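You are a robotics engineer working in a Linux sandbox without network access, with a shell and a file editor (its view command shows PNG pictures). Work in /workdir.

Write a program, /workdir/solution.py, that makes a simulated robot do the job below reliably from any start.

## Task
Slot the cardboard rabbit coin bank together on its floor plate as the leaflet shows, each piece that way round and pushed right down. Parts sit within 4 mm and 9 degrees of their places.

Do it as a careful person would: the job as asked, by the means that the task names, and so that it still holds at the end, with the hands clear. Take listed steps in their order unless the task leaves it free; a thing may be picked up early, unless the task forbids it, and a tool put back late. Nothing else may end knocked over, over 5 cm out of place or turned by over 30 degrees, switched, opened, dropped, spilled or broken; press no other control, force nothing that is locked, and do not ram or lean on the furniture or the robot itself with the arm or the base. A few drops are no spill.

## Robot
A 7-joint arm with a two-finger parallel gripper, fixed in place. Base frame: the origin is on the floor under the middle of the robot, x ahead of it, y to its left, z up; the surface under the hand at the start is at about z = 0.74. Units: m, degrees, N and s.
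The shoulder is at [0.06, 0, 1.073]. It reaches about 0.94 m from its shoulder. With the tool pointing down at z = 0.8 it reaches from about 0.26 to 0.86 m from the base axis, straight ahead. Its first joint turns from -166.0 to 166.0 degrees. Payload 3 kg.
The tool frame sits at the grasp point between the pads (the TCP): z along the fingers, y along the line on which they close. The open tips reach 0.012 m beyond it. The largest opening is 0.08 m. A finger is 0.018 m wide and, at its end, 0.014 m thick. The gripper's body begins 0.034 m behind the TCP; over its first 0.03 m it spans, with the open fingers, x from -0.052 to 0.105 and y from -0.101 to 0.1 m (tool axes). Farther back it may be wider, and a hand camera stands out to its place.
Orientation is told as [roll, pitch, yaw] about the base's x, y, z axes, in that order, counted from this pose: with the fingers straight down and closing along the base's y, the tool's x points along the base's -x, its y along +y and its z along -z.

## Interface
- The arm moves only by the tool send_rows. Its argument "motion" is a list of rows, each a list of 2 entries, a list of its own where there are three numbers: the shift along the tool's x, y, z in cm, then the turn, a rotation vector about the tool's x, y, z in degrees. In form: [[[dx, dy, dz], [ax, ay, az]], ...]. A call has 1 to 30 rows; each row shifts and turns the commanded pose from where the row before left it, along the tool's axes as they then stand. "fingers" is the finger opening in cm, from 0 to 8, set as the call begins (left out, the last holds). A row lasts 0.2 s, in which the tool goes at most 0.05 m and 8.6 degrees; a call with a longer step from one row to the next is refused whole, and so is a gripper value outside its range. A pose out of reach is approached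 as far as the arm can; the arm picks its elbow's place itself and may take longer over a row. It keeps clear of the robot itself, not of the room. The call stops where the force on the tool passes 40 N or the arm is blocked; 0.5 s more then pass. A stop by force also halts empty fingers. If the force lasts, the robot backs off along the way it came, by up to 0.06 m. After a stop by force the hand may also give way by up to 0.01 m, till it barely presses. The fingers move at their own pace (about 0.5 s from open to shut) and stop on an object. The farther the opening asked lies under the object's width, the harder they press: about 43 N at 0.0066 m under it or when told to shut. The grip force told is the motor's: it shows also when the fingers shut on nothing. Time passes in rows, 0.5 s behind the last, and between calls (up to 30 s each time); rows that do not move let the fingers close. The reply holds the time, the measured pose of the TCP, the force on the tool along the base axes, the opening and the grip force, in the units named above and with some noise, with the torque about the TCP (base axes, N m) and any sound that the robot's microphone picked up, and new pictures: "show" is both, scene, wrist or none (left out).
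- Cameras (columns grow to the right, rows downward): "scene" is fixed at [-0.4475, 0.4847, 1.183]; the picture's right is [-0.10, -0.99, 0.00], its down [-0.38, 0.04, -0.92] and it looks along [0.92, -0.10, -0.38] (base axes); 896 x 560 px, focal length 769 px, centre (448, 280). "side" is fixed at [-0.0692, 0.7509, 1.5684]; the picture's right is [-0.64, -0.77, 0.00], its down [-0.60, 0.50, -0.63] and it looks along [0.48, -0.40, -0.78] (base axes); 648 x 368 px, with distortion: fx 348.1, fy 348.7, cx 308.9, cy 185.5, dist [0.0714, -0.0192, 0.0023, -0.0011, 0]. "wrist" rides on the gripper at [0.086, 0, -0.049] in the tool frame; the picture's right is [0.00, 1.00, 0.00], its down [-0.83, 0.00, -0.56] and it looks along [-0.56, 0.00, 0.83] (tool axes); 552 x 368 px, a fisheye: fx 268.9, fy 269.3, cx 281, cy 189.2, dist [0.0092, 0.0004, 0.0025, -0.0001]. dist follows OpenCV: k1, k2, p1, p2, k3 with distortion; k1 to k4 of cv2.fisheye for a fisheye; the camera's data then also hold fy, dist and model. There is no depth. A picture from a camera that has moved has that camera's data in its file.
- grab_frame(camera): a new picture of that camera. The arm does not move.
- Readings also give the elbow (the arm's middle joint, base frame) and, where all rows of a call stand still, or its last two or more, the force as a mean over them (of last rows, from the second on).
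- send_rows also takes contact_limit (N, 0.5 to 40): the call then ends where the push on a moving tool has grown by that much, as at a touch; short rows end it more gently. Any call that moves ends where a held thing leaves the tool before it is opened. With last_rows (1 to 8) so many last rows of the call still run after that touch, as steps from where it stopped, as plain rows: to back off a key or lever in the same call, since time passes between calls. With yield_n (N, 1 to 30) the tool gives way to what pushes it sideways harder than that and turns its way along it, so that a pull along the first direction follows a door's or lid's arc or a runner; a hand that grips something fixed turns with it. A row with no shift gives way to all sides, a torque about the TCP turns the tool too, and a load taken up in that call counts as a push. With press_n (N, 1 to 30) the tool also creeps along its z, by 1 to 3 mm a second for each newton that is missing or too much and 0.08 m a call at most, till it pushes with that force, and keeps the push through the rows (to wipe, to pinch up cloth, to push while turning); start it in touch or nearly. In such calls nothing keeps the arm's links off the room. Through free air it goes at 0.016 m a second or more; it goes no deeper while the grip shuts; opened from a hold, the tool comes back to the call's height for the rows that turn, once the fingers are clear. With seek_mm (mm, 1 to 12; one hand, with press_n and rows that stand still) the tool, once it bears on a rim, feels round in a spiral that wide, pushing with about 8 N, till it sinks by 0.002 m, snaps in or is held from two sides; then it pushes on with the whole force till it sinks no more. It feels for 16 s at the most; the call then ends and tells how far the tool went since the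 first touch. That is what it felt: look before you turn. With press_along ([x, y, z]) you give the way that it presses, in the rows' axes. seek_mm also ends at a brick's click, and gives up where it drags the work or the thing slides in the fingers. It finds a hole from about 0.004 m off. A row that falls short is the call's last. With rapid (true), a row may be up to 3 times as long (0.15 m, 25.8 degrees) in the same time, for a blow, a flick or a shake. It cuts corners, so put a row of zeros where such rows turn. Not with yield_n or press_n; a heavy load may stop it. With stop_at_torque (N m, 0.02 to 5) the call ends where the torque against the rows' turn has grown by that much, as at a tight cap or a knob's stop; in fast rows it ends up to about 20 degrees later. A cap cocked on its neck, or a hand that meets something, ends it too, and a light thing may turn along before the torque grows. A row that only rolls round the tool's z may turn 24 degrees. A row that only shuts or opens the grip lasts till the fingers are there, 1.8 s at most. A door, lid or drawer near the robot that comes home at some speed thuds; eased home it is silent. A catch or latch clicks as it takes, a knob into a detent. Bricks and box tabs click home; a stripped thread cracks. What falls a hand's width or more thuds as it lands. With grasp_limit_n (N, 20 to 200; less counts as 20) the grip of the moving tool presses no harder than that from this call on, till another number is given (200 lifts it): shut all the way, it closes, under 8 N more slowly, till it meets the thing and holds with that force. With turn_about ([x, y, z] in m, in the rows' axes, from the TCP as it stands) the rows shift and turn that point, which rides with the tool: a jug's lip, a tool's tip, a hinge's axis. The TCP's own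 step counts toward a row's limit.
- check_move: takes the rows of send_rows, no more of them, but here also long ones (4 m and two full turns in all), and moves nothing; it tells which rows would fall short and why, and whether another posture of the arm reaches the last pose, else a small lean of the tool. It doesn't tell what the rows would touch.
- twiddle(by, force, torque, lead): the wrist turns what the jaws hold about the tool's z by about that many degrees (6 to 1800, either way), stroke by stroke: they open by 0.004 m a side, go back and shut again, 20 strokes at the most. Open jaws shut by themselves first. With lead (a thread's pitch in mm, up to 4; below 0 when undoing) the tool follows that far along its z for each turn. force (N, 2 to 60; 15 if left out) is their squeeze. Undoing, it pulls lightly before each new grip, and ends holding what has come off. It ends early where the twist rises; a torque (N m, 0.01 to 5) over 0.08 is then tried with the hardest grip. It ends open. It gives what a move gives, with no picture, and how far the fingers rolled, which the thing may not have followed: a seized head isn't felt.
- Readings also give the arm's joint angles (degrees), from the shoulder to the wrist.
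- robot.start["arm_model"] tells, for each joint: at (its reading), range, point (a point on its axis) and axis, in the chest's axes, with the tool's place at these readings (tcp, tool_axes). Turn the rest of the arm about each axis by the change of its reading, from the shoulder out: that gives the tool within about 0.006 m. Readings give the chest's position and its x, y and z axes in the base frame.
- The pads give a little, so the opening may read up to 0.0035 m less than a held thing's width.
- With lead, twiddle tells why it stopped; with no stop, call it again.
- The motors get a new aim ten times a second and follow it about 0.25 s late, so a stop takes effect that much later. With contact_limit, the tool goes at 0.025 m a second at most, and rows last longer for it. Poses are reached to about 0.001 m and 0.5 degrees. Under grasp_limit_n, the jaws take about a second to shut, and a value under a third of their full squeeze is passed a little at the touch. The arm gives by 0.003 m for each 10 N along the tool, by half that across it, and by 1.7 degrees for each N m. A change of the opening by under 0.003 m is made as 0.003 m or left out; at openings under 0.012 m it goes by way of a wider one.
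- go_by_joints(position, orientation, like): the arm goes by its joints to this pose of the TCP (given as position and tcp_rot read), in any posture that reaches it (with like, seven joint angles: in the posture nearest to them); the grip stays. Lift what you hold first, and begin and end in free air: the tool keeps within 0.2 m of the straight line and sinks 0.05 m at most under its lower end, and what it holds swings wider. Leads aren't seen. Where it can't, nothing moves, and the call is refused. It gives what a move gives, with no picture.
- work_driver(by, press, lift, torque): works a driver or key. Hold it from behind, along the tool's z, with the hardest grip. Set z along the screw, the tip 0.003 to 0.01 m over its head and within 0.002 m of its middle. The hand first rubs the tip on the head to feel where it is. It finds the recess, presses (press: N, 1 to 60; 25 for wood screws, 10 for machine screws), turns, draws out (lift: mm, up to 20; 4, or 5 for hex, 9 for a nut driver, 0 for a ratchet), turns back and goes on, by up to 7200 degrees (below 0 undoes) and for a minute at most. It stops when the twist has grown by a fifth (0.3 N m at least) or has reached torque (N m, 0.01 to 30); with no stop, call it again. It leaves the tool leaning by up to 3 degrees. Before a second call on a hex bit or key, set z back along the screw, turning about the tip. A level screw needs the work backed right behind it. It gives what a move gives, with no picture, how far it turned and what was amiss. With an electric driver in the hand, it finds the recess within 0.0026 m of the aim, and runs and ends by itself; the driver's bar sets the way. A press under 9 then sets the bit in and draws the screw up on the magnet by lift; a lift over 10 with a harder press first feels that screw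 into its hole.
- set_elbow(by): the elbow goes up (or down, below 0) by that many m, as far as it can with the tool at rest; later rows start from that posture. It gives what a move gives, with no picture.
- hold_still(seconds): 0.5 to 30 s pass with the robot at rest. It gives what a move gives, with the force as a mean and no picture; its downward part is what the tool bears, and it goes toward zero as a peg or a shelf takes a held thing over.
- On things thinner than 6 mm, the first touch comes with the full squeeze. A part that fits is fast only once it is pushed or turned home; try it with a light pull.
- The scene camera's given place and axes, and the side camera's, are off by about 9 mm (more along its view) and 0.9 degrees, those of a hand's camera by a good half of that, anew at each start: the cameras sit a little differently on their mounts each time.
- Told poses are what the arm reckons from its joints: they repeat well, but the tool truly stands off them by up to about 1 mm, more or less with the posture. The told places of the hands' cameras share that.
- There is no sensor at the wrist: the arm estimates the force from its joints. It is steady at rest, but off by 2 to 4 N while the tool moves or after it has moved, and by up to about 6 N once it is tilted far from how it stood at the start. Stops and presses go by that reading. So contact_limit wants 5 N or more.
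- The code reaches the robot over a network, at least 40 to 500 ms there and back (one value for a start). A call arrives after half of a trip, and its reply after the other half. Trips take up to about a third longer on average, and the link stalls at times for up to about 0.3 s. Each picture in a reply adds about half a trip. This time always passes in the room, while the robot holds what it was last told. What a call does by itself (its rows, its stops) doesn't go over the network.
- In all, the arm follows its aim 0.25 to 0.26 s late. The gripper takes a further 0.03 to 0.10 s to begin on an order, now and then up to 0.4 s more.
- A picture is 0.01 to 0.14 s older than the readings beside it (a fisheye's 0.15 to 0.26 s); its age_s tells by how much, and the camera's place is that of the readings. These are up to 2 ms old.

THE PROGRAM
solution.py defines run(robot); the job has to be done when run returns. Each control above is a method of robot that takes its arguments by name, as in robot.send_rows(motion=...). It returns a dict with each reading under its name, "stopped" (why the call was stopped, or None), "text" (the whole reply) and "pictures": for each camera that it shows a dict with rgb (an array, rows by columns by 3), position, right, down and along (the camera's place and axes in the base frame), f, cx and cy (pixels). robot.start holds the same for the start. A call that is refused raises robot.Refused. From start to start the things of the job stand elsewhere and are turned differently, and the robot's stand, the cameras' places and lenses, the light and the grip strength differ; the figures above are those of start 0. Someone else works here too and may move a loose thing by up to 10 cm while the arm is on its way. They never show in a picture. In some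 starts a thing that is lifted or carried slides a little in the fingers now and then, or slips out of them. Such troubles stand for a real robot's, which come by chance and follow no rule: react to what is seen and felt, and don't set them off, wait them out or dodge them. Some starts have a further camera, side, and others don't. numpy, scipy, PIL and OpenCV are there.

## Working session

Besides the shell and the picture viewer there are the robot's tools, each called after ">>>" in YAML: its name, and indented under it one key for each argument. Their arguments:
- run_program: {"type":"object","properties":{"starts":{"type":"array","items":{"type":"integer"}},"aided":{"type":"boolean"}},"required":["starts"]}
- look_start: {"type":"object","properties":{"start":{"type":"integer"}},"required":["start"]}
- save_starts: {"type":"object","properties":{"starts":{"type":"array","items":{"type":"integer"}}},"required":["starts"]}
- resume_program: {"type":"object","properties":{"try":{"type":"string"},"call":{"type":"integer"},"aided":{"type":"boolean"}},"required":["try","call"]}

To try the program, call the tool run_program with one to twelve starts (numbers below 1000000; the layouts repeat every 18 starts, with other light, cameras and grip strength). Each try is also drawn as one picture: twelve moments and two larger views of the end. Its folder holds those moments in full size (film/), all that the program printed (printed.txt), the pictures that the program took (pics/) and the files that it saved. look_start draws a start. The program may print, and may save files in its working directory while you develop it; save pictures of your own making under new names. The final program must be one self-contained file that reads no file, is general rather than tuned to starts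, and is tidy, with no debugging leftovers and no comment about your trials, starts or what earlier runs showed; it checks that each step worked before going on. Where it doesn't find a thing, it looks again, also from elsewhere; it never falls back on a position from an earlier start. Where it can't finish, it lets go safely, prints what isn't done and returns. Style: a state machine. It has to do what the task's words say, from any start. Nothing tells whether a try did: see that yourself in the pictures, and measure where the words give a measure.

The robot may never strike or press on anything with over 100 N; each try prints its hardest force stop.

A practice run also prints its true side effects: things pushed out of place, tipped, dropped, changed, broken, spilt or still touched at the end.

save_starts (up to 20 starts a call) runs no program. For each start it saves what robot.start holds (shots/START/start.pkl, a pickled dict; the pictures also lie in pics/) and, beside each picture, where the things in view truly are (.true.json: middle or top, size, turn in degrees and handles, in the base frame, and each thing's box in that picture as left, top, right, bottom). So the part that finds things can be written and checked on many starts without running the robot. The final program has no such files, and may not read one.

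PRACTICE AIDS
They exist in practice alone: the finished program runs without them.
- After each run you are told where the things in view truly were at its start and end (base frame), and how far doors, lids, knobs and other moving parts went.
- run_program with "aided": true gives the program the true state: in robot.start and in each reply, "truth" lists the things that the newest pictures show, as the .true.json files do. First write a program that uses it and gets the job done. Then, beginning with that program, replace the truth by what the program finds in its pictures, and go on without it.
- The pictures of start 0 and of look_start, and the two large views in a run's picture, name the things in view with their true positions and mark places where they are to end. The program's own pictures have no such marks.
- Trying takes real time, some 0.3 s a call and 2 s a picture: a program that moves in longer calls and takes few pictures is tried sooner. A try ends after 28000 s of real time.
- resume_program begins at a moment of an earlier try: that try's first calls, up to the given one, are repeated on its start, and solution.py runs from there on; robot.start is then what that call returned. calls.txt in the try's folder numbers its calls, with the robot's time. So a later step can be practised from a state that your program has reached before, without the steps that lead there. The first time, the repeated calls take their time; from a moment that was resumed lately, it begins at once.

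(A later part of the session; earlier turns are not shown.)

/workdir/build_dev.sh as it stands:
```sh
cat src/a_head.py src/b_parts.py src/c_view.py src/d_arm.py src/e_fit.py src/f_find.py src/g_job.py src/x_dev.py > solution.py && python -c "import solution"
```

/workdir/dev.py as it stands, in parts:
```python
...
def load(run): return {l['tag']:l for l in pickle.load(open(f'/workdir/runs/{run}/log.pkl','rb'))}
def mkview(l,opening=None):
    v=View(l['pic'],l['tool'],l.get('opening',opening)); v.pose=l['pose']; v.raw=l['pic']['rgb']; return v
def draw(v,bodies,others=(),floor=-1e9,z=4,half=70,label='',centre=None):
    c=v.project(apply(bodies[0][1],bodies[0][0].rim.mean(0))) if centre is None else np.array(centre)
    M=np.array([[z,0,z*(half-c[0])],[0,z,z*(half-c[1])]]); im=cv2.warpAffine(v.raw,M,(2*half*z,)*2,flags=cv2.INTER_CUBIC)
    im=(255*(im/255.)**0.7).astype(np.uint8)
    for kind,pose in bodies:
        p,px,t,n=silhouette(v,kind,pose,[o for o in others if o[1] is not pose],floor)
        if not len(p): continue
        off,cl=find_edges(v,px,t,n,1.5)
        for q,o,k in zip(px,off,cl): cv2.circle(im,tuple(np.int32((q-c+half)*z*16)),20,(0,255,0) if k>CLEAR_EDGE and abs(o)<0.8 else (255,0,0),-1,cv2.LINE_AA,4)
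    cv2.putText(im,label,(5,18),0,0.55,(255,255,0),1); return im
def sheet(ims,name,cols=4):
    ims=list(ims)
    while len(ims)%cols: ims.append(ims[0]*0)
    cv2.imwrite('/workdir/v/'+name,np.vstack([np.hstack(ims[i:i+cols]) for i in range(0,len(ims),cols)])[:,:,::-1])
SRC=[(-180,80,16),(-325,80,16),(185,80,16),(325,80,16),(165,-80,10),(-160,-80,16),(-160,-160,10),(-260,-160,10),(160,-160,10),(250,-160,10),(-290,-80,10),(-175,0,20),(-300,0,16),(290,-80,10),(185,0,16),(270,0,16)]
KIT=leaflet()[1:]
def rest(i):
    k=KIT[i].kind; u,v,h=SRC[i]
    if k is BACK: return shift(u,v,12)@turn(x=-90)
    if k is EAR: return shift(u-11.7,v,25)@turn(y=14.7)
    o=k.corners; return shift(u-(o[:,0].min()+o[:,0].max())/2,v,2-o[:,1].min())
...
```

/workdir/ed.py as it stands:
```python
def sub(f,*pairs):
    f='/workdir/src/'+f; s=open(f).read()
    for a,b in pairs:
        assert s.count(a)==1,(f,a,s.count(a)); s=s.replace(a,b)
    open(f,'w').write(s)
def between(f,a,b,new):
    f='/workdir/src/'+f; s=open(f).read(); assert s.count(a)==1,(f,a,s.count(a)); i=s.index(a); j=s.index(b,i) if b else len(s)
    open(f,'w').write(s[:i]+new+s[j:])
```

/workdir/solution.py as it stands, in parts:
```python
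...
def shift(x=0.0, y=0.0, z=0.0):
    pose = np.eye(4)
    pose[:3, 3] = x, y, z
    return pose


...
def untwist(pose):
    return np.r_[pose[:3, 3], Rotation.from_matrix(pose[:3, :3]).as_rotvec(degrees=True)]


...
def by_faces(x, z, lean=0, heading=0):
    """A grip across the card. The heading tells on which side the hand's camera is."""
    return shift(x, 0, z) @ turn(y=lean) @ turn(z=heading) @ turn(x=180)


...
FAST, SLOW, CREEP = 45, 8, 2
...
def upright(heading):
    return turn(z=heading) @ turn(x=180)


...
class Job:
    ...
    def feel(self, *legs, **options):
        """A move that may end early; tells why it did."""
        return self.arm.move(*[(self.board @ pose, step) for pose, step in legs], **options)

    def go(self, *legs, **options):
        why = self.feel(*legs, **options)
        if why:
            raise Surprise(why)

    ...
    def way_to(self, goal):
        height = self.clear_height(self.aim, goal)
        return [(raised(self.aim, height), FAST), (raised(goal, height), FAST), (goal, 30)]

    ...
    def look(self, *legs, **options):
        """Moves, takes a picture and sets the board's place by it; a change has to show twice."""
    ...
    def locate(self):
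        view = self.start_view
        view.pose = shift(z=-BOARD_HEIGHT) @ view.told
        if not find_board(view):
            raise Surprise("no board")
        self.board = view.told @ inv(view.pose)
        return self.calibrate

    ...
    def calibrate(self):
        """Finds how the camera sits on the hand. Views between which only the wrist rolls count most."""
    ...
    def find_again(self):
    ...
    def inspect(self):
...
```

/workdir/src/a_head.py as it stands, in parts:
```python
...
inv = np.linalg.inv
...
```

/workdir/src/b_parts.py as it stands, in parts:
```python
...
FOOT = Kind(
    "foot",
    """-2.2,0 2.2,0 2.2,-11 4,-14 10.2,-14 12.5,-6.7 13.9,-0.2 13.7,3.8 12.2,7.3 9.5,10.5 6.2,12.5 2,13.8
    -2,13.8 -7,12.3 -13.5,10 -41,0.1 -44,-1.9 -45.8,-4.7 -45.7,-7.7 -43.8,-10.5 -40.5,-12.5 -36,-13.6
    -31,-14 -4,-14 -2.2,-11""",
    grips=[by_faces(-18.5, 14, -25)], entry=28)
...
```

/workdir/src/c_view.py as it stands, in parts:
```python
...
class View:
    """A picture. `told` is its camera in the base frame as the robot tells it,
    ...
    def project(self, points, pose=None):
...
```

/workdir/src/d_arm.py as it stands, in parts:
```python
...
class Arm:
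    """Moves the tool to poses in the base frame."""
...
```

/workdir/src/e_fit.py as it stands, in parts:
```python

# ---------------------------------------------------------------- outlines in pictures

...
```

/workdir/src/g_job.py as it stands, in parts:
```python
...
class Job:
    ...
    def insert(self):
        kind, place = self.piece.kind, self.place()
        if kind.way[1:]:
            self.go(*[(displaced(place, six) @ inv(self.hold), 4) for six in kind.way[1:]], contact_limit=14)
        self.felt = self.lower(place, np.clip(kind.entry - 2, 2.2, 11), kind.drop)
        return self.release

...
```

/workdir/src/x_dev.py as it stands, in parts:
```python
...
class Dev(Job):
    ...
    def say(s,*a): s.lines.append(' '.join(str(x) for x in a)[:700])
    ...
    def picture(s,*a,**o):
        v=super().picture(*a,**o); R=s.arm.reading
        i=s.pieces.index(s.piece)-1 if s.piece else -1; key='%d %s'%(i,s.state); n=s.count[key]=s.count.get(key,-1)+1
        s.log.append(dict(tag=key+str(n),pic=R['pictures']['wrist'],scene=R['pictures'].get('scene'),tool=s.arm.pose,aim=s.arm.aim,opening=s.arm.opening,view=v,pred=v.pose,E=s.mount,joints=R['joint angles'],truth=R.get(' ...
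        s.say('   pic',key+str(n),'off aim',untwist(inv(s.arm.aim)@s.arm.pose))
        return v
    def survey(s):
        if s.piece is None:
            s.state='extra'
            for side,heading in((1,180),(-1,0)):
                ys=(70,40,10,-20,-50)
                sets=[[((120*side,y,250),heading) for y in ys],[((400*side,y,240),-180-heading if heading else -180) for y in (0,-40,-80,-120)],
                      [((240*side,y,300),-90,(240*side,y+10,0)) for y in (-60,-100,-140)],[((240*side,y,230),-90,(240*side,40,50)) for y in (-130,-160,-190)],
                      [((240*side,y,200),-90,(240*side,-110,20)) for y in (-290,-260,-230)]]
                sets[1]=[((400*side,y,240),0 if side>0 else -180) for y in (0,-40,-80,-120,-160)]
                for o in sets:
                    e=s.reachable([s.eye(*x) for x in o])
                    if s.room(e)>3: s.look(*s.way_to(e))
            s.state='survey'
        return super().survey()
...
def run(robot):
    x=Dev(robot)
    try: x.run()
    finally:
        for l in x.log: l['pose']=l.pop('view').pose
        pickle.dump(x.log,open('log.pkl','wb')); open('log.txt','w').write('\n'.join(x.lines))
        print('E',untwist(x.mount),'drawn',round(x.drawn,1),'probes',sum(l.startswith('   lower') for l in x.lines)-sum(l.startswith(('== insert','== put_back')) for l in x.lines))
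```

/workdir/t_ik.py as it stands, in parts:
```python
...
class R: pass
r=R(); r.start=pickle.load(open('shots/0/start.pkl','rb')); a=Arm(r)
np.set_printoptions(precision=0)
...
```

```bash
cd /workdir && ls runs/011_start13 runs/011_start20 runs/011_start8; dmesg 2>/dev/null | tail -3; short(){ sed 's/ j \[[^]]*\]//; s/\[.mean force.*//; s/; the commanded.*//' | cut -c1-170; }; sed -n '/== inspect chest/,$p' runs/011_start42/log.txt | grep -v "^   call\|pic" | short | head -40; echo; sed -n '/== push_back/,$p' runs/011_start35/log.txt | short | grep -v pic | head -14;  sed -n '/== push_back/,$p' runs/011_start23/log.txt | grep STOP | cut -c1-170 | head -3
```

```text
runs/011_start13:
calls.txt
film
film.png
pics
printed.txt
solution.py

runs/011_start20:
calls.txt
film
film.png
pics
printed.txt
solution.py

runs/011_start8:
pics
printed.txt
solution.py
== inspect chest
   inspect [ 0.   0.   0.  -0.  -0.2 -0.1] 0.76
== grasp chest
== carry chest
== insert chest
   lower [ -0.6   0.6 -12.9  -0.1  -0.2   0.4] 12.9
   lower [  0.8  -0.1 -12.7  -0.2  -0.2  -0.1] 12.7
   lower [  0.    0.  -13.4   0.1   0.1  -0.1] 13.4
   lower [ -0.4   0.4 -12.8   0.2  -0.   -0.1] 12.79
   lower [  0.8  -0.3 -12.8  -0.4   0.1  -0.2] 12.8
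   lower [  0.1   0.5 -13.    0.2   0.2   0.3] 13.0
   lower [ -0.   -0.4 -12.7   0.   -0.1  -0.2] 12.7
== recover chest
== put_back chest
   lower [  1.6   0.1 -31.3   0.   -0.1   0.1] 31.35
   lower [  0.4  -0.2 -31.5   0.   -0.1   0.1] 31.55
   lower [  0.4   0.  -31.3   0.   -0.1   0.1] 31.35
   lower [  0.1   0.3 -31.3   0.   -0.1   0.1] 31.35
   lower [  0.7  -0.2 -31.2   0.2   0.1  -0.3] 31.25
   lower [  0.2   0.6 -31.3   0.2   0.2   0.2] 31.25
   lower [  0.6   0.4 -31.4  -0.2  -0.2  -0.2] 31.44
== recover chest
== put_back chest
   lower [  1.   -0.  -30.9  -0.1   0.    0.1] 30.94
   lower [  0.5  -0.2 -31.    0.   -0.1   0.1] 31.04
   lower [ -0.   -0.2 -30.8   0.    0.    0.1] 30.84
   lower [  0.2  -0.2 -30.6   0.    0.    0.1] 30.64
   lower [  0.7   1.1 -13.7  -0.2   0.    0.1] 13.74
   lower [ -0.   -0.8 -13.8   0.4   0.1  -0.4] 13.75
   lower [ -0.4   0.4 -14.2  -0.3   0.    0.1] 14.23

== push_back 
   call 15 {'show': 'wrist', 'fingers': 8} t 623.2 F [-0.8, -0.2, 2.2] w 0.08 0.1  
   call 8 {'contact_limit': 10} t 625.7 F [-2.9, 0.7, -0.1] w 0.08 0.0  
   call 18 {} t 628.5 F [-3.0, -0.8, 1.6] w 0.08 0.1 STOP stopped in row 10: the force on the tool passed its limit at 40 N (the readings are from after the stop)
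== recover 
   call 1 {'fingers': 8} t 629.5 F [-3.1, -0.4, 1.2] w 0.08 0.1  
   call 4 {} t 631.1 F [-0.9, 0.3, 0.7] w 0.08 0.1  ['stops so far: 1, the hardest at 40 N']
   call 9 {'show': 'wrist'} t 633.7 F [-2.7, 1.4, 0.7] w 0.08 0.0  
== survey 
   call 18 {'show': 'wrist'} t 638.7 F [-0.5, 0.2, -0.3] w 0.08 0.1  
   call 27 {'show': 'wrist'} t 645.2 F [-1.0, 1.2, 1.6] w 0.08 0.1  
   call 16 {'show': 'wrist'} t 649.4 F [-1.5, 0.8, 0.6] w 0.08 0.1  
   call 8 {'show': 'wrist'} t 652.0 F [-0.7, 0.8, 1.0] w 0.08 0.0  
   call 7 {'show': 'wrist'} t 654.4 F [-2.3, -0.3, 1.4] w 0.08 0.0  
   call 18 {} t 627.7 F [-1.7, -2.2, -0.4] w 0.0795 0.0 j [46.3, 27.8, 7.6, 138.0, -13.9, 15.4, 21.6] STOP stopped in row 14: the force on the tool passed its limit at 40
```

```bash
cd /workdir && cat t_slip.py; python t_slip.py 011_start42 011_start25 011_start29 011_start23 011_start28 011_start32 011_start35 011_start37 011_start45 2>&1 | cut -c1-330 | head -40
```

```text
from dev import *
import sys
for run in sys.argv[1:]:
    L=pickle.load(open(f'/workdir/runs/{run}/log.pkl','rb'))
    prev=None
    for l in L:
        i=int(l['tag'].split()[0]); st=l['tag'].split()[1]
        if i<0 or not l['truth']: continue
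        def held(l):
            c=[(norm(1000*np.array(t['centre'])-l['tool'][:3,3]),t) for t in l['truth'] if 'centre' in t]
            return min(c,key=lambda a:a[0])[1] if c else None
        if st.startswith('grasp') and l['opening']<KIT[i].kind.span+2: prev=l; continue
        if prev is not None and l['hold'] is not None:
            name=held(prev)['name']
            def get(l):
                c=[t for t in l['truth'] if t['name']==name]
                if not c: return None
                t=min(c,key=lambda t:norm(1000*np.array(t['centre'])-l['tool'][:3,3])); return apply(inv(l['tool']),1000*np.array(t['centre'])),t
            a,b=get(prev),get(l)
            if b is None: continue
            if norm(b[0]-a[0])>1.9: print(run,'%-14s %-16s'%(l['tag'],name),'in tool',a[0].round(1),'slip',(b[0]-a[0]).round(1),'tilt',a[1].get('tilt'),b[1].get('tilt'))
011_start42 2 carry0       rabbit chest     in tool [-0.2 -1.2 48.3] slip [-0.3  1.4 12.8] tilt 0 0
011_start42 2 recover0     rabbit chest     in tool [-0.2 -1.2 48.3] slip [-0.4  1.2 12.4] tilt 0 0
011_start42 2 put_back0    rabbit chest     in tool [-0.2 -1.2 48.3] slip [-0.4  0.1 16.7] tilt 0 0
011_start42 2 recover1     rabbit chest     in tool [-0.2 -1.2 48.3] slip [-0.3  3.7 16.3] tilt 0 3
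011_start42 2 put_back1    rabbit chest     in tool [-0.2 -1.2 48.3] slip [-0.8  2.9 16. ] tilt 0 3
011_start29 5 carry0       rabbit tail      in tool [ 0.5  0.7 22.1] slip [-2.9  0.3  2.8] tilt 1 3
011_start28 2 carry0       rabbit chest     in tool [-2.   0.3 49.2] slip [ 1.1 -0.4  4.6] tilt 0 0
011_start32 2 carry0       rabbit chest     in tool [ 0.7  1.5 50.1] slip [ 0.  -2.4  0.1] tilt 0 0
011_start32 3 carry0       rabbit rump      in tool [ 0.2  0.9 44.8] slip [ 0.3 -1.1  5.6] tilt 0 0
011_start32 9 carry0       front paw        in tool [15.6  1.3 13.9] slip [-0.3 -1.2  2.1] tilt 0 2
011_start32 13 carry0      whisker piece    in tool [ 0.4  0.2 14.3] slip [-1.9 -0.7  0.6] tilt 0 1
011_start45 2 carry0       rabbit chest     in tool [-0.8  0.2 48.3] slip [ 2.2  0.8 -0.6] tilt 0 0
011_start45 3 carry0       rabbit rump      in tool [-1.2  0.2 45. ] slip [ 1.7  0.9 -1. ] tilt 0 0
011_start45 4 carry0       slotted rabbit back in tool [-21.3  -0.6  10.2] slip [-1.9  0.7  0.5] tilt 2 20
011_start45 10 carry0      rabbit carrot    in tool [17.2 -2.  25.9] slip [-0.6  2.6 -0.4] tilt 2 4
011_start45 13 carry0      whisker piece    in tool [-0.1  1.5 13.8] slip [ 0.8 -2.  -0.2] tilt 0 1
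```

```bash
cd /workdir && cat > /tmp/t.py <<'EOF'
import sys; sys.path.insert(0,'/workdir')
from dev import *
L=load('011_start32'); ims=[]
def box(im,v,lo,hi,c,z,half):
    P=np.array(list(product(*zip(lo,hi))),float)
    for i in range(8):
        for j in range(i):
            if (P[i]!=P[j]).sum()==1:
                for q in v.project(np.linspace(P[i],P[j],14)): cv2.circle(im,tuple(np.int32((q-c+half)*z*16)),14,(255,0,0),-1,cv2.LINE_AA,4)
for i,tag,hx,h in((7,'7 inspect0',34,10),(9,'9 inspect0',30,10),(5,'5 inspect0',31,16),(14,'14 inspect0',15,16)):
    v=mkview(L[tag]); u,w,_=SRC[i]; c=v.project(np.array([u,w,15.])); im=draw(v,[(KIT[i].kind,rest(i))],(),12,z=4,half=62,centre=c,label=tag)
    box(im,v,(u-hx,w-8,0),(u+hx,w+8,h),c,4,62); ims.append(im[90:410])
for tag in('7 grasp0','7 grasp1'):
    v=mkview(L[tag]); ims.append(draw(v,[(FOOT,rest(7))],(),12,z=4,half=62,centre=(281,255),label=tag)[90:410])
sheet(ims,'a.png',2)
EOF
python /tmp/t.py
```

```text
Traceback (most recent call last):
  File "/tmp/t.py", line 14, in <module>
    v=mkview(L[tag]); ims.append(draw(v,[(FOOT,rest(7))],(),12,z=4,half=62,centre=(281,255),label=tag)[90:410])
                                 ~~~~^^^^^^^^^^^^^^^^^^^^^^^^^^^^^^^^^^^^^^^^^^^^^^^^^^^^^^^^^^^^^^^^^
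  File "/workdir/dev.py", line 9, in draw
    M=np.array([[z,0,z*(half-c[0])],[0,z,z*(half-c[1])]]); im=cv2.warpAffine(v.raw,M,(2*half*z,)*2,flags=cv2.INTER_CUBIC)
                                                              ~~~~~~~~~~~~~~^^^^^^^^^^^^^^^^^^^^^^^^^^^^^^^^^^^^^^^^^^^^^
cv2.error: OpenCV(4.12.0) /io/opencv/modules/imgproc/src/imgwarp.cpp:2729: error: (-215:Assertion failed) (M0.type() == CV_32F || M0.type() == CV_64F) && M0.rows == 2 && M0.cols == 3 in function 'warpAffine'
```

View /workdir/v/a.png

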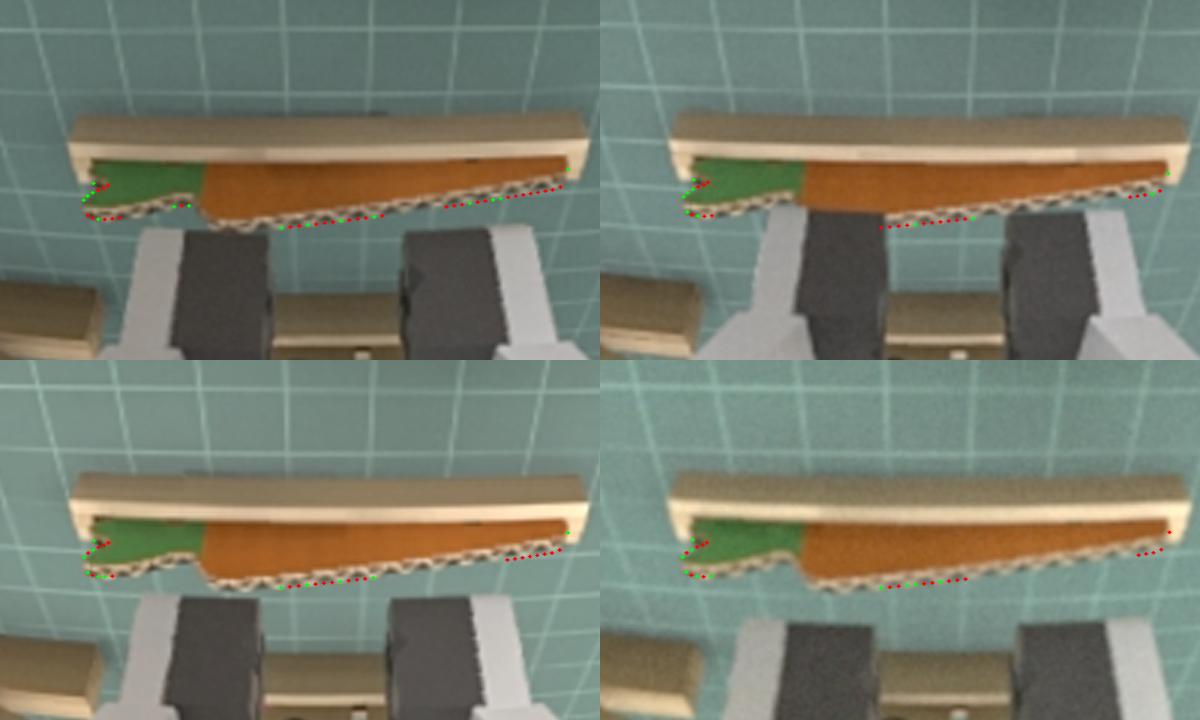

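```bash
cd /workdir && sed -i 's/else np.array(centre)/else np.array(centre,float)/' dev.py && python /tmp/t.py
```

```text
(no output)
```

View /workdir/v/a.png

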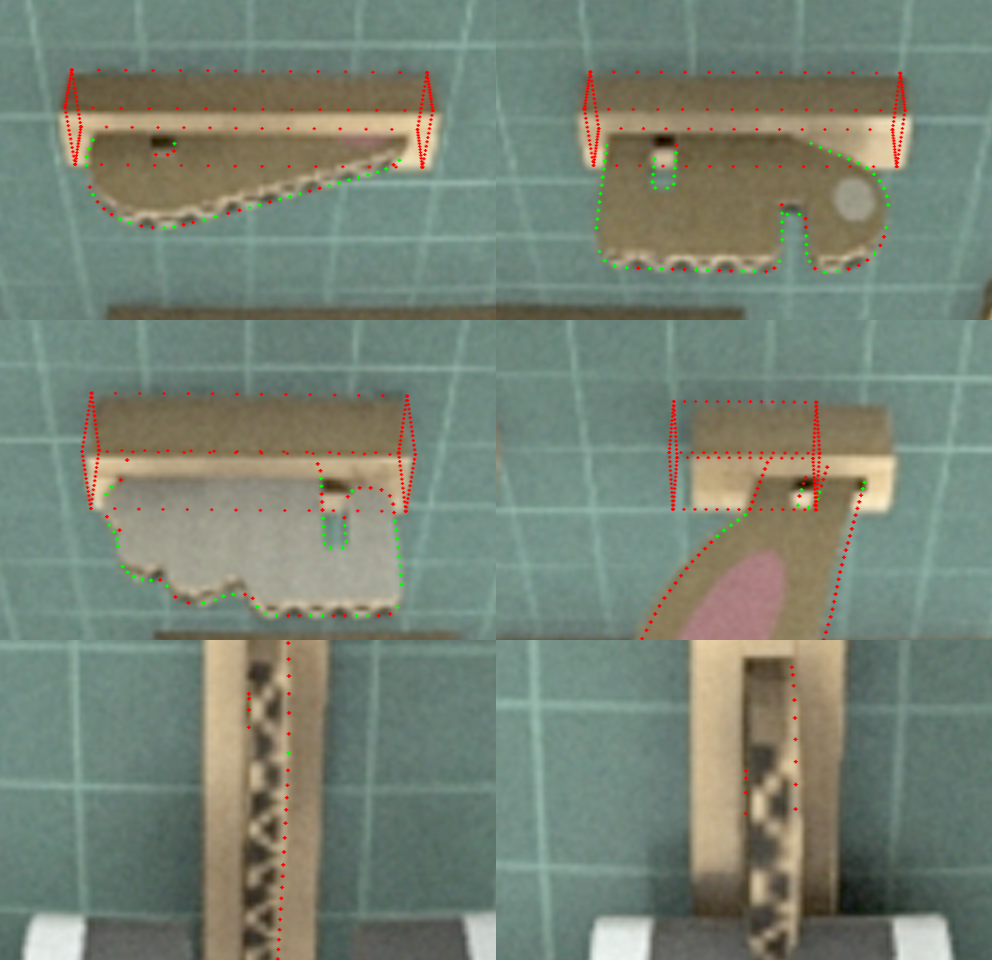

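```bash
cd /workdir && cat > /tmp/t.py <<'EOF'
import sys; sys.path.insert(0,'/workdir')
from dev import *
def grid(im,ys,zs,S,step):
    for y in range(int(ys[0]//step+1)*step,int(ys[-1]),step):
        X=int((y-ys[0])*S); im[:,X]=im[:,X]*0.6+(0,100,0) ; cv2.putText(im,str(y),(X-8,12),0,0.35,(255,255,0),1)
    for z in range(int(zs[0]//step+1)*step,int(zs[-1]),step):
        Y=int((z-zs[0])*S); im[Y]=im[Y]*0.6+(0,100,0); cv2.putText(im,str(z),(0,Y+4),0,0.35,(255,255,0),1)
    return im
st=pickle.load(open('shots/0/start.pkl','rb'))
class R: start=st
tool=Arm(R).pose
def rectify(pic,x,ys,zs,off=(0,0,0)):
    v=View(pic); v.pose=inv(tool)@v.told
    P=np.stack(np.broadcast_arrays(x,ys[None],zs[:,None]),-1)+off
    return cv2.remap(pic['rgb'],v.project(P).astype(np.float32),None,cv2.INTER_CUBIC)
S=5; ys=np.arange(-110,110,1/S); zs=np.arange(-110,20,1/S)
a=grid(rectify(st['pictures']['scene'],0,ys,zs),ys,zs,S,10)
zs=np.arange(-50,20,1/S)
b=grid(rectify(st['pictures']['wrist'],9,ys,zs),ys,zs,S,10)
cv2.imwrite('v/a.png',np.vstack([a,b])[:,:,::-1])
EOF
python /tmp/t.py
```

```text
(no output)
```

View /workdir/v/a.png

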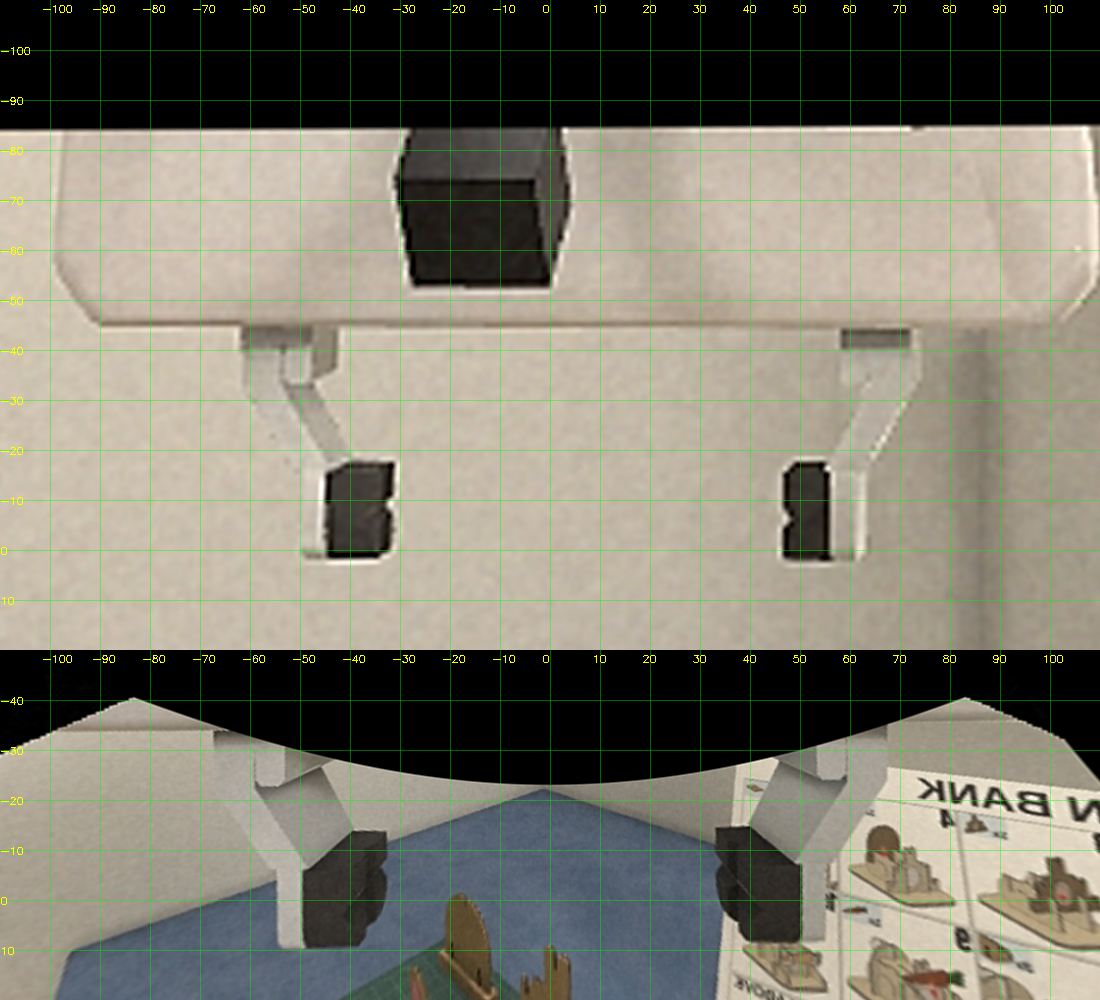

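```bash
cd /workdir && python - <<'EOF'
from ed import *
sub('x_dev.py',("opening=s.arm.opening,view=v,pred=v.pose","opening=s.arm.opening,pose=v.pose,pred=v.pose"),
("        s.say('   pic',key+str(n)","        s.sync(); s.last=(s.log[-1],v)\n        s.say('   pic',key+str(n)"),
("    def survey(s):","    last=None\n    def sync(s):\n        if s.last: s.last[0]['pose']=s.last[1].pose\n    def survey(s):"),
("        for l in x.log: l['pose']=l.pop('view').pose\n","        x.sync()\n"))
EOF
cat > src/x_exp4.py <<'EOF'

class Exp(Dev):
    def run(s):
        s.locate(); s.calibrate()
        for i,p in enumerate(s.pieces[1:]): p.pose=rest(p.kind,i)
        rng=np.random.default_rng(0)
        for idx in (8,7):
            s.piece=s.pieces[idx]; s.grip=FOOT.grips[0]; s.inspect(); base=s.piece.pose
            for name,grip,steps in (('now',by_faces(-18.5,14,-25),(0,)),('two',by_faces(-18.5,14,-25),(0.4,0)),('deep',by_faces(-16,10.5,-20),(0,))):
                s.look(*s.way_to(shift(z=25)@base@grip),fingers=1.55); out=[]
                for k in range(14):
                    j=rng.normal(0,0.5,3); s.go((shift(*j)@base@grip,5),fingers=1.55); why=None
                    for f in steps: why=why or s.feel(fingers=f,grasp_limit_n=200)
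                    R=s.arm.reading
                    if why: out.append((untwist(inv(base@grip)@s.here)[:3].round(1).tolist(),j.round(1).tolist(),R['wrist_force'],R['gripper_width']))
                    s.go(fingers=1.55)
                print(idx,name,len(out),out[:4],R['gripper_width'],R['grasp_force'])
        s.piece=None
        def slide(tag,touch,way,limit,step=4):
            behind=shift(y=-7*way)@touch
            s.look(*s.way_to(shift(z=30)@behind),fingers=8); before=s.board
            s.go((behind,4),contact_limit=10)
            why=s.feel((shift(y=20*way)@touch,step),contact_limit=limit)
            F=inv(s.board)[:3,:3]@s.arm.reading['wrist_force']; at=(s.here-touch)[:3,3]
            s.feel((shift(y=-5*way)@s.aim,SLOW),(shift(y=-5*way,z=30)@s.aim,SLOW)); s.find_again()
            print(tag,limit,'stop' if why else 'ok',F,at,untwist(inv(before)@s.board)[[0,1,5]])
        for limit in (15,25,38):
            slide('pull',shift(0,73+9,14.5)@upright(-90),-1,limit)
            slide('stops',shift(0,-73-9,14.5)@upright(-90),1,limit)
            slide('pull',shift(0,73+9,14.5)@upright(-90),-1,limit)
            slide('edge',shift(0,-205-9,7.5)@upright(-90),1,limit)
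def run(robot):
    x=Exp(robot)
    try: x.run()
    finally: x.sync(); pickle.dump(x.log,open('log.pkl','wb')); open('log.txt','w').write('\n'.join(x.lines))
EOF
sh build_dev.sh && cat src/x_exp4.py >> solution.py
```

```text
(no output)
```

>>> run_program:
  starts: [20]
  aided: true

```text
start 20: the program ran to its end; ended at 441 s after 353 calls; force stops 3, the hardest at 40 N; side effects: none; picture: runs/012_start20/film.png
truly, at the start (base frame, m): rabbit flank middle [0.412, 0.597, 0.789], turned -45.0 degrees; rabbit flank middle [0.309, 0.699, 0.789], turned -45.0 degrees; rabbit chest middle [0.67, 0.339, 0.804], turned -45.0 degrees; rabbit rump middle [0.769, 0.24, 0.797], turned -45.0 degrees; hind foot middle [0.256, 0.413, 0.763], turned -45.0 degrees; hind foot middle [0.185, 0.484, 0.763], turned -45.0 degrees; rabbit tail middle [0.313, 0.469, 0.771], turned -45.0 degrees; front paw middle [0.482, 0.187, 0.768], turned -45.0 degrees; front paw middle [0.546, 0.123, 0.768], turned -45.0 degrees; rabbit carrot middle [0.221, 0.561, 0.763], turned -45.0 degrees; rabbit muzzle middle [0.358, 0.537, 0.788], turned -45.0 degrees; rabbit face middle [0.27, 0.625, 0.783], turned -45.0 degrees; whisker piece middle [0.631, 0.151, 0.765], turned -45.0 degrees; rabbit ear middle [0.613, 0.282, 0.793], turned -45.0 degrees; rabbit ear middle [0.673, 0.222, 0.793], turned -45.0 degrees; slotted rabbit back middle [0.542, 0.24, 0.759], turned -45.0 degrees
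truly, at the end (base frame, m): rabbit flank middle [0.394, 0.58, 0.789], turned -45.0 degrees; rabbit flank middle [0.292, 0.683, 0.789], turned -45.0 degrees; rabbit chest middle [0.652, 0.321, 0.804], turned -45.0 degrees; rabbit rump middle [0.75, 0.222, 0.797], turned -45.0 degrees; hind foot middle [0.238, 0.397, 0.763], turned -45.0 degrees; hind foot middle [0.168, 0.468, 0.763], turned -45.0 degrees; rabbit tail middle [0.295, 0.453, 0.771], turned -45.0 degrees; front paw middle [0.464, 0.17, 0.768], turned -45.0 degrees; front paw middle [0.527, 0.106, 0.768], turned -45.0 degrees; rabbit carrot middle [0.203, 0.545, 0.763], turned -45.0 degrees; rabbit muzzle middle [0.34, 0.52, 0.788], turned -45.0 degrees; rabbit face middle [0.253, 0.609, 0.783], turned -45.0 degrees; whisker piece middle [0.612, 0.134, 0.765], turned -45.0 degrees; rabbit ear middle [0.595, 0.265, 0.793], turned -45.0 degrees; rabbit ear middle [0.654, 0.205, 0.793], turned -45.0 degrees; slotted rabbit back middle [0.526, 0.225, 0.759], turned -45.0 degrees
8 now 0 [] 0.0032 23.0
8 two 1 [([0.4, -0.9, -1.7], [-0.2, 0.7, 1.0], [0.1, 0.8, 1.9], 0.0031)] 0.0032 22.9
8 deep 0 [] 0.0032 22.9
7 now 0 [] 0.0032 23.0
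7 two 0 [] 0.0032 23.1
7 deep 0 [] 0.0032 22.5
pull 15 ok [-0.7  7.9 -0.3] [  0.6 -16.8   1.7] [  0.5 -17.4  -0.2]
stops 15 stop [-0.4 -1.4  0.1] [-0.7 15.4 -0.2] [-0.2 15.9 -0. ]
pull 15 ok [-0.3  8.2  0.7] [ -0.8 -17.2   1.6] [ -0.2 -17.2   0. ]
edge 15 stop [-0.2 -0.8 -1. ] [-0.6  0.3  0. ] [-0.4 -0.   0. ]
pull 25 ok [0.7 9.1 1.3] [ -0.9 -16.9   2.4] [  0.1 -17.   -0. ]
stops 25 stop [ 0.  -0.1 -0. ] [ 0.6 12.8  0.2] [ 0.  11.9  0. ]
pull 25 ok [0.7 8.6 1.9] [  0.5 -17.5   1.9] [  0.4 -17.9  -0. ]
edge 25 ok [ 0.9 -7.8  2.6] [ 0.  17.   0.5] [-0.4 16.3 -0. ]
pull 38 ok [0.1 7.4 0.1] [  0.1 -17.7   1.6] [  0.3 -18.1  -0.1]
stops 38 ok [-0.5 -6.3 -1.2] [ 0.2 17.7  0.7] [-0.3 16.9  0. ]
pull 38 ok [0.8 7.5 1.8] [ -0.4 -17.2   2.2] [  0.1 -17.6  -0.1]
edge 38 ok [-1.1 -9.3  2.4] [ 0.5 16.8  0.2] [-0.6 16.   0.1]
```

```bash
cd /workdir && grep STOP runs/012_start20/log.txt | cut -c1-330; grep -c . runs/012_start20/log.txt; grep "contact_limit': \(15\|25\|38\)" runs/012_start20/log.txt | grep -v STOP | cut -c1-150
```

```text
   call 1 {'fingers': 0, 'grasp_limit_n': 200} t 73.3 F [0.1, 0.8, 1.9] w 0.0031 22.9 j [83.6, 30.2, -3.0, 123.6, -26.9, 45.1, -31.9] STOP stopped in row 1: the force on the tool passed its limit at 40 N (the readings are from after the stop); the commanded pose is now the measured one ['mean force: [-1.32, 0.08, 3.78]', 'stops 
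   call 7 {'contact_limit': 15} t 320.6 F [-1.3, -0.7, 0.1] w 0.0796 0.0 j [60.0, 29.9, -13.0, 132.8, 20.2, 19.5, -15.2] STOP stopped in row 7: the force on the tool changed by as much as was asked; the commanded pose now lies on the row's line, as far along as the tool got ['stops so far: 1, the hardest at 40 N']
   call 7 {'contact_limit': 15} t 342.9 F [-0.7, -0.4, -1.0] w 0.0796 0.1 j [55.1, 19.9, -3.5, 158.2, 32.2, 2.4, -25.1] STOP stopped in row 4: the force on the tool passed its limit at 40 N (the readings are from after the stop); the commanded pose is now the measured one ['stops so far: 2, the hardest at 40 N']
   call 7 {'contact_limit': 25} t 366.2 F [-0.1, -0.1, 0.0] w 0.0796 0.1 j [66.1, 28.9, -17.6, 136.3, 27.4, 18.1, -20.5] STOP stopped in row 7: the force on the tool passed its limit at 40 N (the readings are from after the stop); the commanded pose is now the measured one ['stops so far: 3, the hardest at 40 N']
392
   call 7 {'contact_limit': 15} t 308.9 F [5.1, 6.1, -0.3] w 0.0796 0.0 j [58.7, 46.1, -15.0, 100.6, 18.3, 35.3, -11.7]  ['stops so far: 1, the hardes
   call 7 {'contact_limit': 15} t 332.1 F [5.6, 6.0, 0.7] w 0.0796 0.0 j [59.3, 46.1, -15.6, 100.6, 19.0, 35.6, -12.0]  ['stops so far: 1, the hardest
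   call 7 {'contact_limit': 25} t 354.6 F [6.9, 5.9, 1.3] w 0.0796 0.0 j [63.4, 44.7, -19.3, 104.6, 23.9, 34.3, -15.4]  ['stops so far: 2, the hardest
   call 7 {'contact_limit': 25} t 377.7 F [6.6, 5.6, 1.9] w 0.0796 0.1 j [65.6, 44.8, -21.6, 105.5, 27.3, 34.6, -17.9]  ['stops so far: 3, the hardest
   call 7 {'contact_limit': 25} t 389.3 F [-4.9, -6.1, 2.6] w 0.0797 0.2 j [61.7, 20.2, -7.7, 157.6, 43.3, 3.8, -33.4]  ['stops so far: 3, the hardest
   call 7 {'contact_limit': 38} t 401.0 F [5.3, 5.1, 0.1] w 0.0796 0.0 j [70.8, 46.4, -27.0, 105.4, 34.2, 35.9, -21.9]  ['stops so far: 3, the hardest
   call 7 {'contact_limit': 38} t 412.6 F [-4.8, -4.1, -1.2] w 0.0796 0.0 j [75.3, 30.8, -25.5, 135.4, 38.1, 20.9, -28.0]  ['stops so far: 3, the hard
   call 7 {'contact_limit': 38} t 424.2 F [5.9, 4.7, 1.8] w 0.0796 0.1 j [74.1, 47.8, -30.6, 105.0, 37.7, 37.5, -23.6]  ['stops so far: 3, the hardest
   call 7 {'contact_limit': 38} t 436.0 F [-7.4, -5.8, 2.4] w 0.0796 0.1 j [81.7, 23.0, -23.6, 154.6, 64.4, 10.2, -49.0]  ['stops so far: 3, the harde
```

```bash
cd /workdir && ls runs/011_start25/film | tr '\n' ' '; python - <<'EOF'
from dev import *
ims=[]
for run,tags in (('011_start25',('1 drop1','1 drop3','1 top1')),('009_start15',None)):
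    L=load(run)
    if tags is None: tags=list(L)[-3:]
    print(list(L)[-11:])
    for t in tags:
        if t in L: ims.append(L[t]['pic']['rgb'])
    print([ (x['name'],x['centre'],x.get('tilt'),x['yaw']) for x in list(L.values())[-4]['truth'] if 'flank' in x['name'] or 'paw' in x['name']])
sheet(ims,'a.png',3)
EOF
sed -n '/== carry near flank/,/drop0/p' runs/011_start25/log.txt | cut -c1-260;  sed -n '/== carry face/,/drop0/p' runs/011_start29/log.txt | cut -c1-260
```

```text
00_0s.png 01_15s.png 02_29s.png 03_41s.png 04_54s.png 05_67s.png 06_74s.png 07_86s.png 08_99s.png 09_112s.png 10_128s.png 11_145s.png ['1 grasp1', '1 drop0', '1 drop1', '1 drop2', '1 drop3', '1 drop4', '1 top0', '1 top1', '1 top2', '1 top3', '1 top4']
[('rabbit flank', [0.541, 0.463, 0.788], 0, -45.0), ('rabbit flank', [0.404, 0.586, 0.785], 23, -45.0), ('front paw', [0.518, 0.222, 0.768], 0, -45.0), ('front paw', [0.581, 0.158, 0.768], 0, -45.0)]
['9 survey12', '9 survey13', '9 survey14', '9 survey15', '9 inspect4', '9 recover4', '9 survey16', '9 survey17', '9 survey18', '9 survey19', '9 inspect5']
[('rabbit flank', [0.545, 0.466, 0.788], 0, -45.0), ('rabbit flank', [0.507, 0.428, 0.788], 0, -45.0), ('front paw', [0.51, 0.515, 0.802], 2, -45.0), ('front paw', [0.583, 0.217, 0.766], 178, 139.0)]
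== carry near flank
   call 21 {'show': 'wrist'} t 110.5 F [-0.7, 1.0, -0.6] w 0.0 30.1 j [51.6, 28.0, 3.7, 101.0, -2.0, 50.6, -78.8] STOP stopped in row 12: the held thing left the tool; the commanded pose is now the measured one ['heard: thud']
   call 1 {'fingers': 8} t 111.8 F [-0.8, 0.6, -0.2] w 0.0799 0.1 j [51.5, 26.6, 3.9, 100.3, -2.0, 52.6, -78.8]  
   call 16 {'show': 'wrist'} t 115.5 F [-0.7, 1.5, -0.9] w 0.0799 0.1 j [50.2, -2.6, -6.1, 136.7, -0.2, 45.8, -0.8]  ['mean force: [-0.74, 1.28, -0.93]']
   pic 1 drop0 off aim [ 0.  0.  0.  0.  0. -0.]
== carry face
   call 25 {'show': 'wrist'} t 513.9 F [-0.6, -0.9, -1.1] w 0.0 18.9 j [36.2, 28.5, 25.2, 97.2, -14.8, 58.0, 21.6] STOP stopped in row 23: the held thing left the tool; the commanded pose is now the measured one 
   call 1 {'fingers': 8} t 515.5 F [-0.5, -1.1, -1.2] w 0.0799 0.1 j [36.2, 28.5, 25.2, 97.2, -14.8, 58.1, 21.5]  ['mean force: [-0.6, -1.02, -1.19]']
   call 7 {'show': 'wrist'} t 517.8 F [-0.6, 0.3, 0.3] w 0.0799 0.1 j [27.2, 0.3, 28.3, 133.2, -0.6, 46.5, 10.7]  ['mean force: [-0.57, -0.24, -0.02]']
   pic 12 drop0 off aim [ 0. -0.  0. -0.  0.  0.]
```

View /workdir/v/a.png

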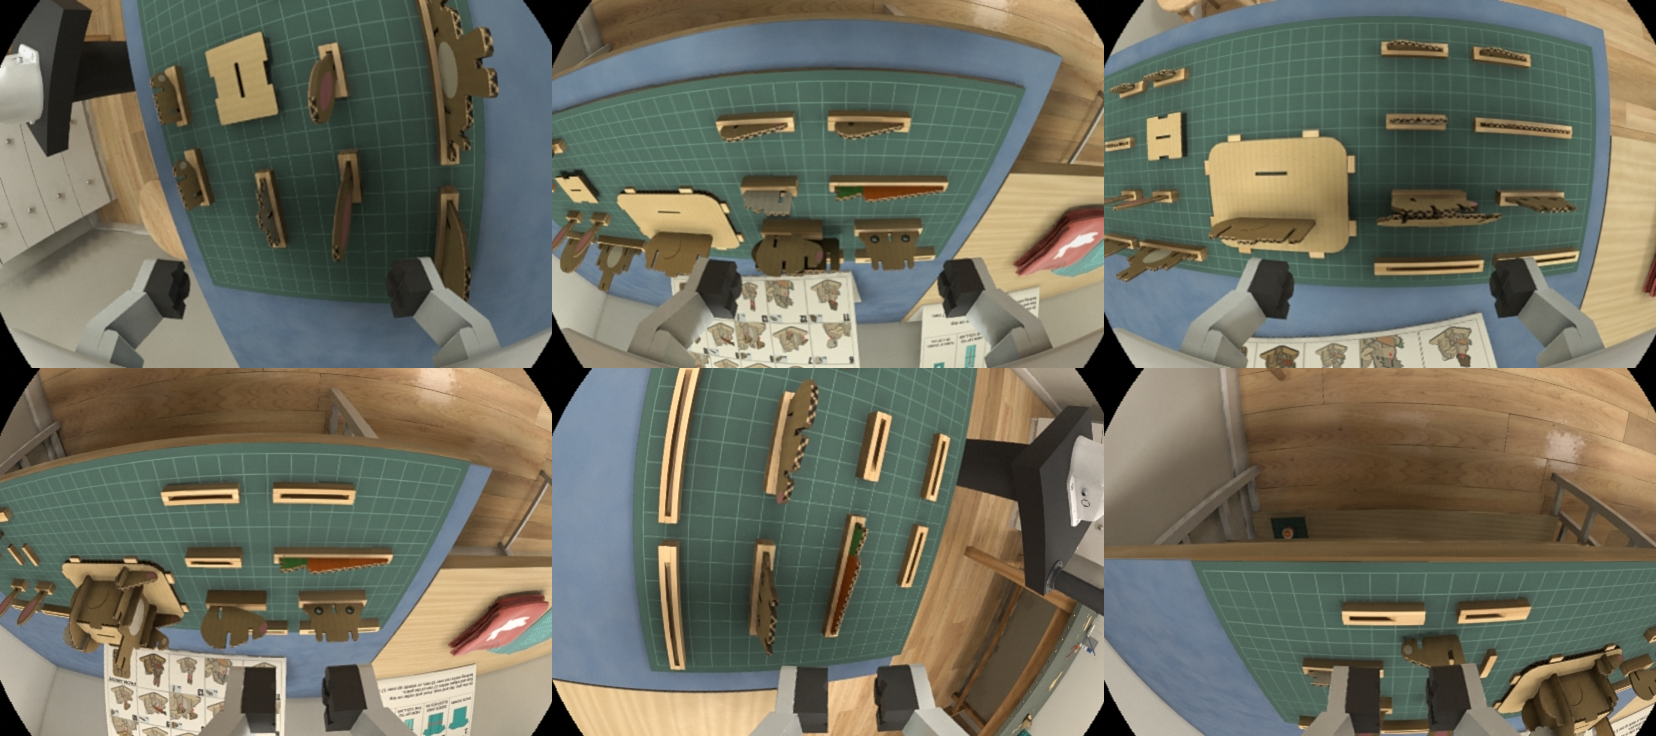

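```bash
cd /workdir && python - <<'EOF'
from dev import *
L=load('011_start23'); ims=[]
for t,l in L.items():
    if t.startswith('-1 extra'): ims.append(cv2.resize(l['pic']['rgb'],None,fx=0.68,fy=0.68,interpolation=cv2.INTER_AREA)); print(t,l['pose'][:3,3].round(),end='; ')
sheet(ims,'a.png',5 if len(ims)>8 else 4)
for r in (25,28,35,37):
    print(r,[l['pose'][:2,3].round().astype(int).tolist() for t,l in load('011_start%d'%r).items() if t.startswith('-1 extra')])
EOF
```

```text
-1 extra0 [119.  70. 250.]; -1 extra1 [399.  -0. 240.]; -1 extra2 [241. -59. 300.]; -1 extra3 [ 240. -130.  230.]; -1 extra4 [ 241. -290.  200.]; -1 extra5 [-122.   70.  250.]; -1 extra6 [-240.  -99.  300.]; -1 extra7 [-240. -129.  230.]; -1 extra8 [-240. -290.  199.]; -1 extra9 [121.  71. 250.]; -1 extra10 [399.   1. 240.]; -1 extra11 [240. -99. 300.]; -1 extra12 [ 240. -130.  230.]; -1 extra13 [ 241. -290.  198.]; -1 extra14 [-121.   41.  249.]; -1 extra15 [-241. -138.  301.]; -1 extra16 [-239. -130.  230.]; -1 extra17 [-239. -290.  199.]; 25 [[122, 68], [398, 0], [240, -60], [241, -129], [238, -290], [-118, 70], [-240, -58], [-240, -130], [-240, -290]]
28 [[120, 70], [400, 0], [240, -59], [241, -130], [241, -291], [-119, 72], [-240, -60], [-241, -130], [-238, -290]]
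35 [[120, 69], [398, 1], [240, -60], [240, -129], [241, -290], [-121, 70], [-398, -1], [-242, -59], [-240, -130], [-240, -290], [121, 70], [399, -1], [239, -99], [241, -130], [240, -289], [-122, 68], [-398, 0], [-241, -99], [-240, -130], [-240, -289], [120, 39], [399, 0], [240, -138], [240, -131], [240, -289], [-120, 40], [-399, 0], [-241, -138], [-239, -130], [-240, -289]]
37 [[120, 70], [400, -1], [239, -60], [240, -130], [240, -291], [-120, 70], [-241, -58], [-239, -130], [-241, -289]]
```

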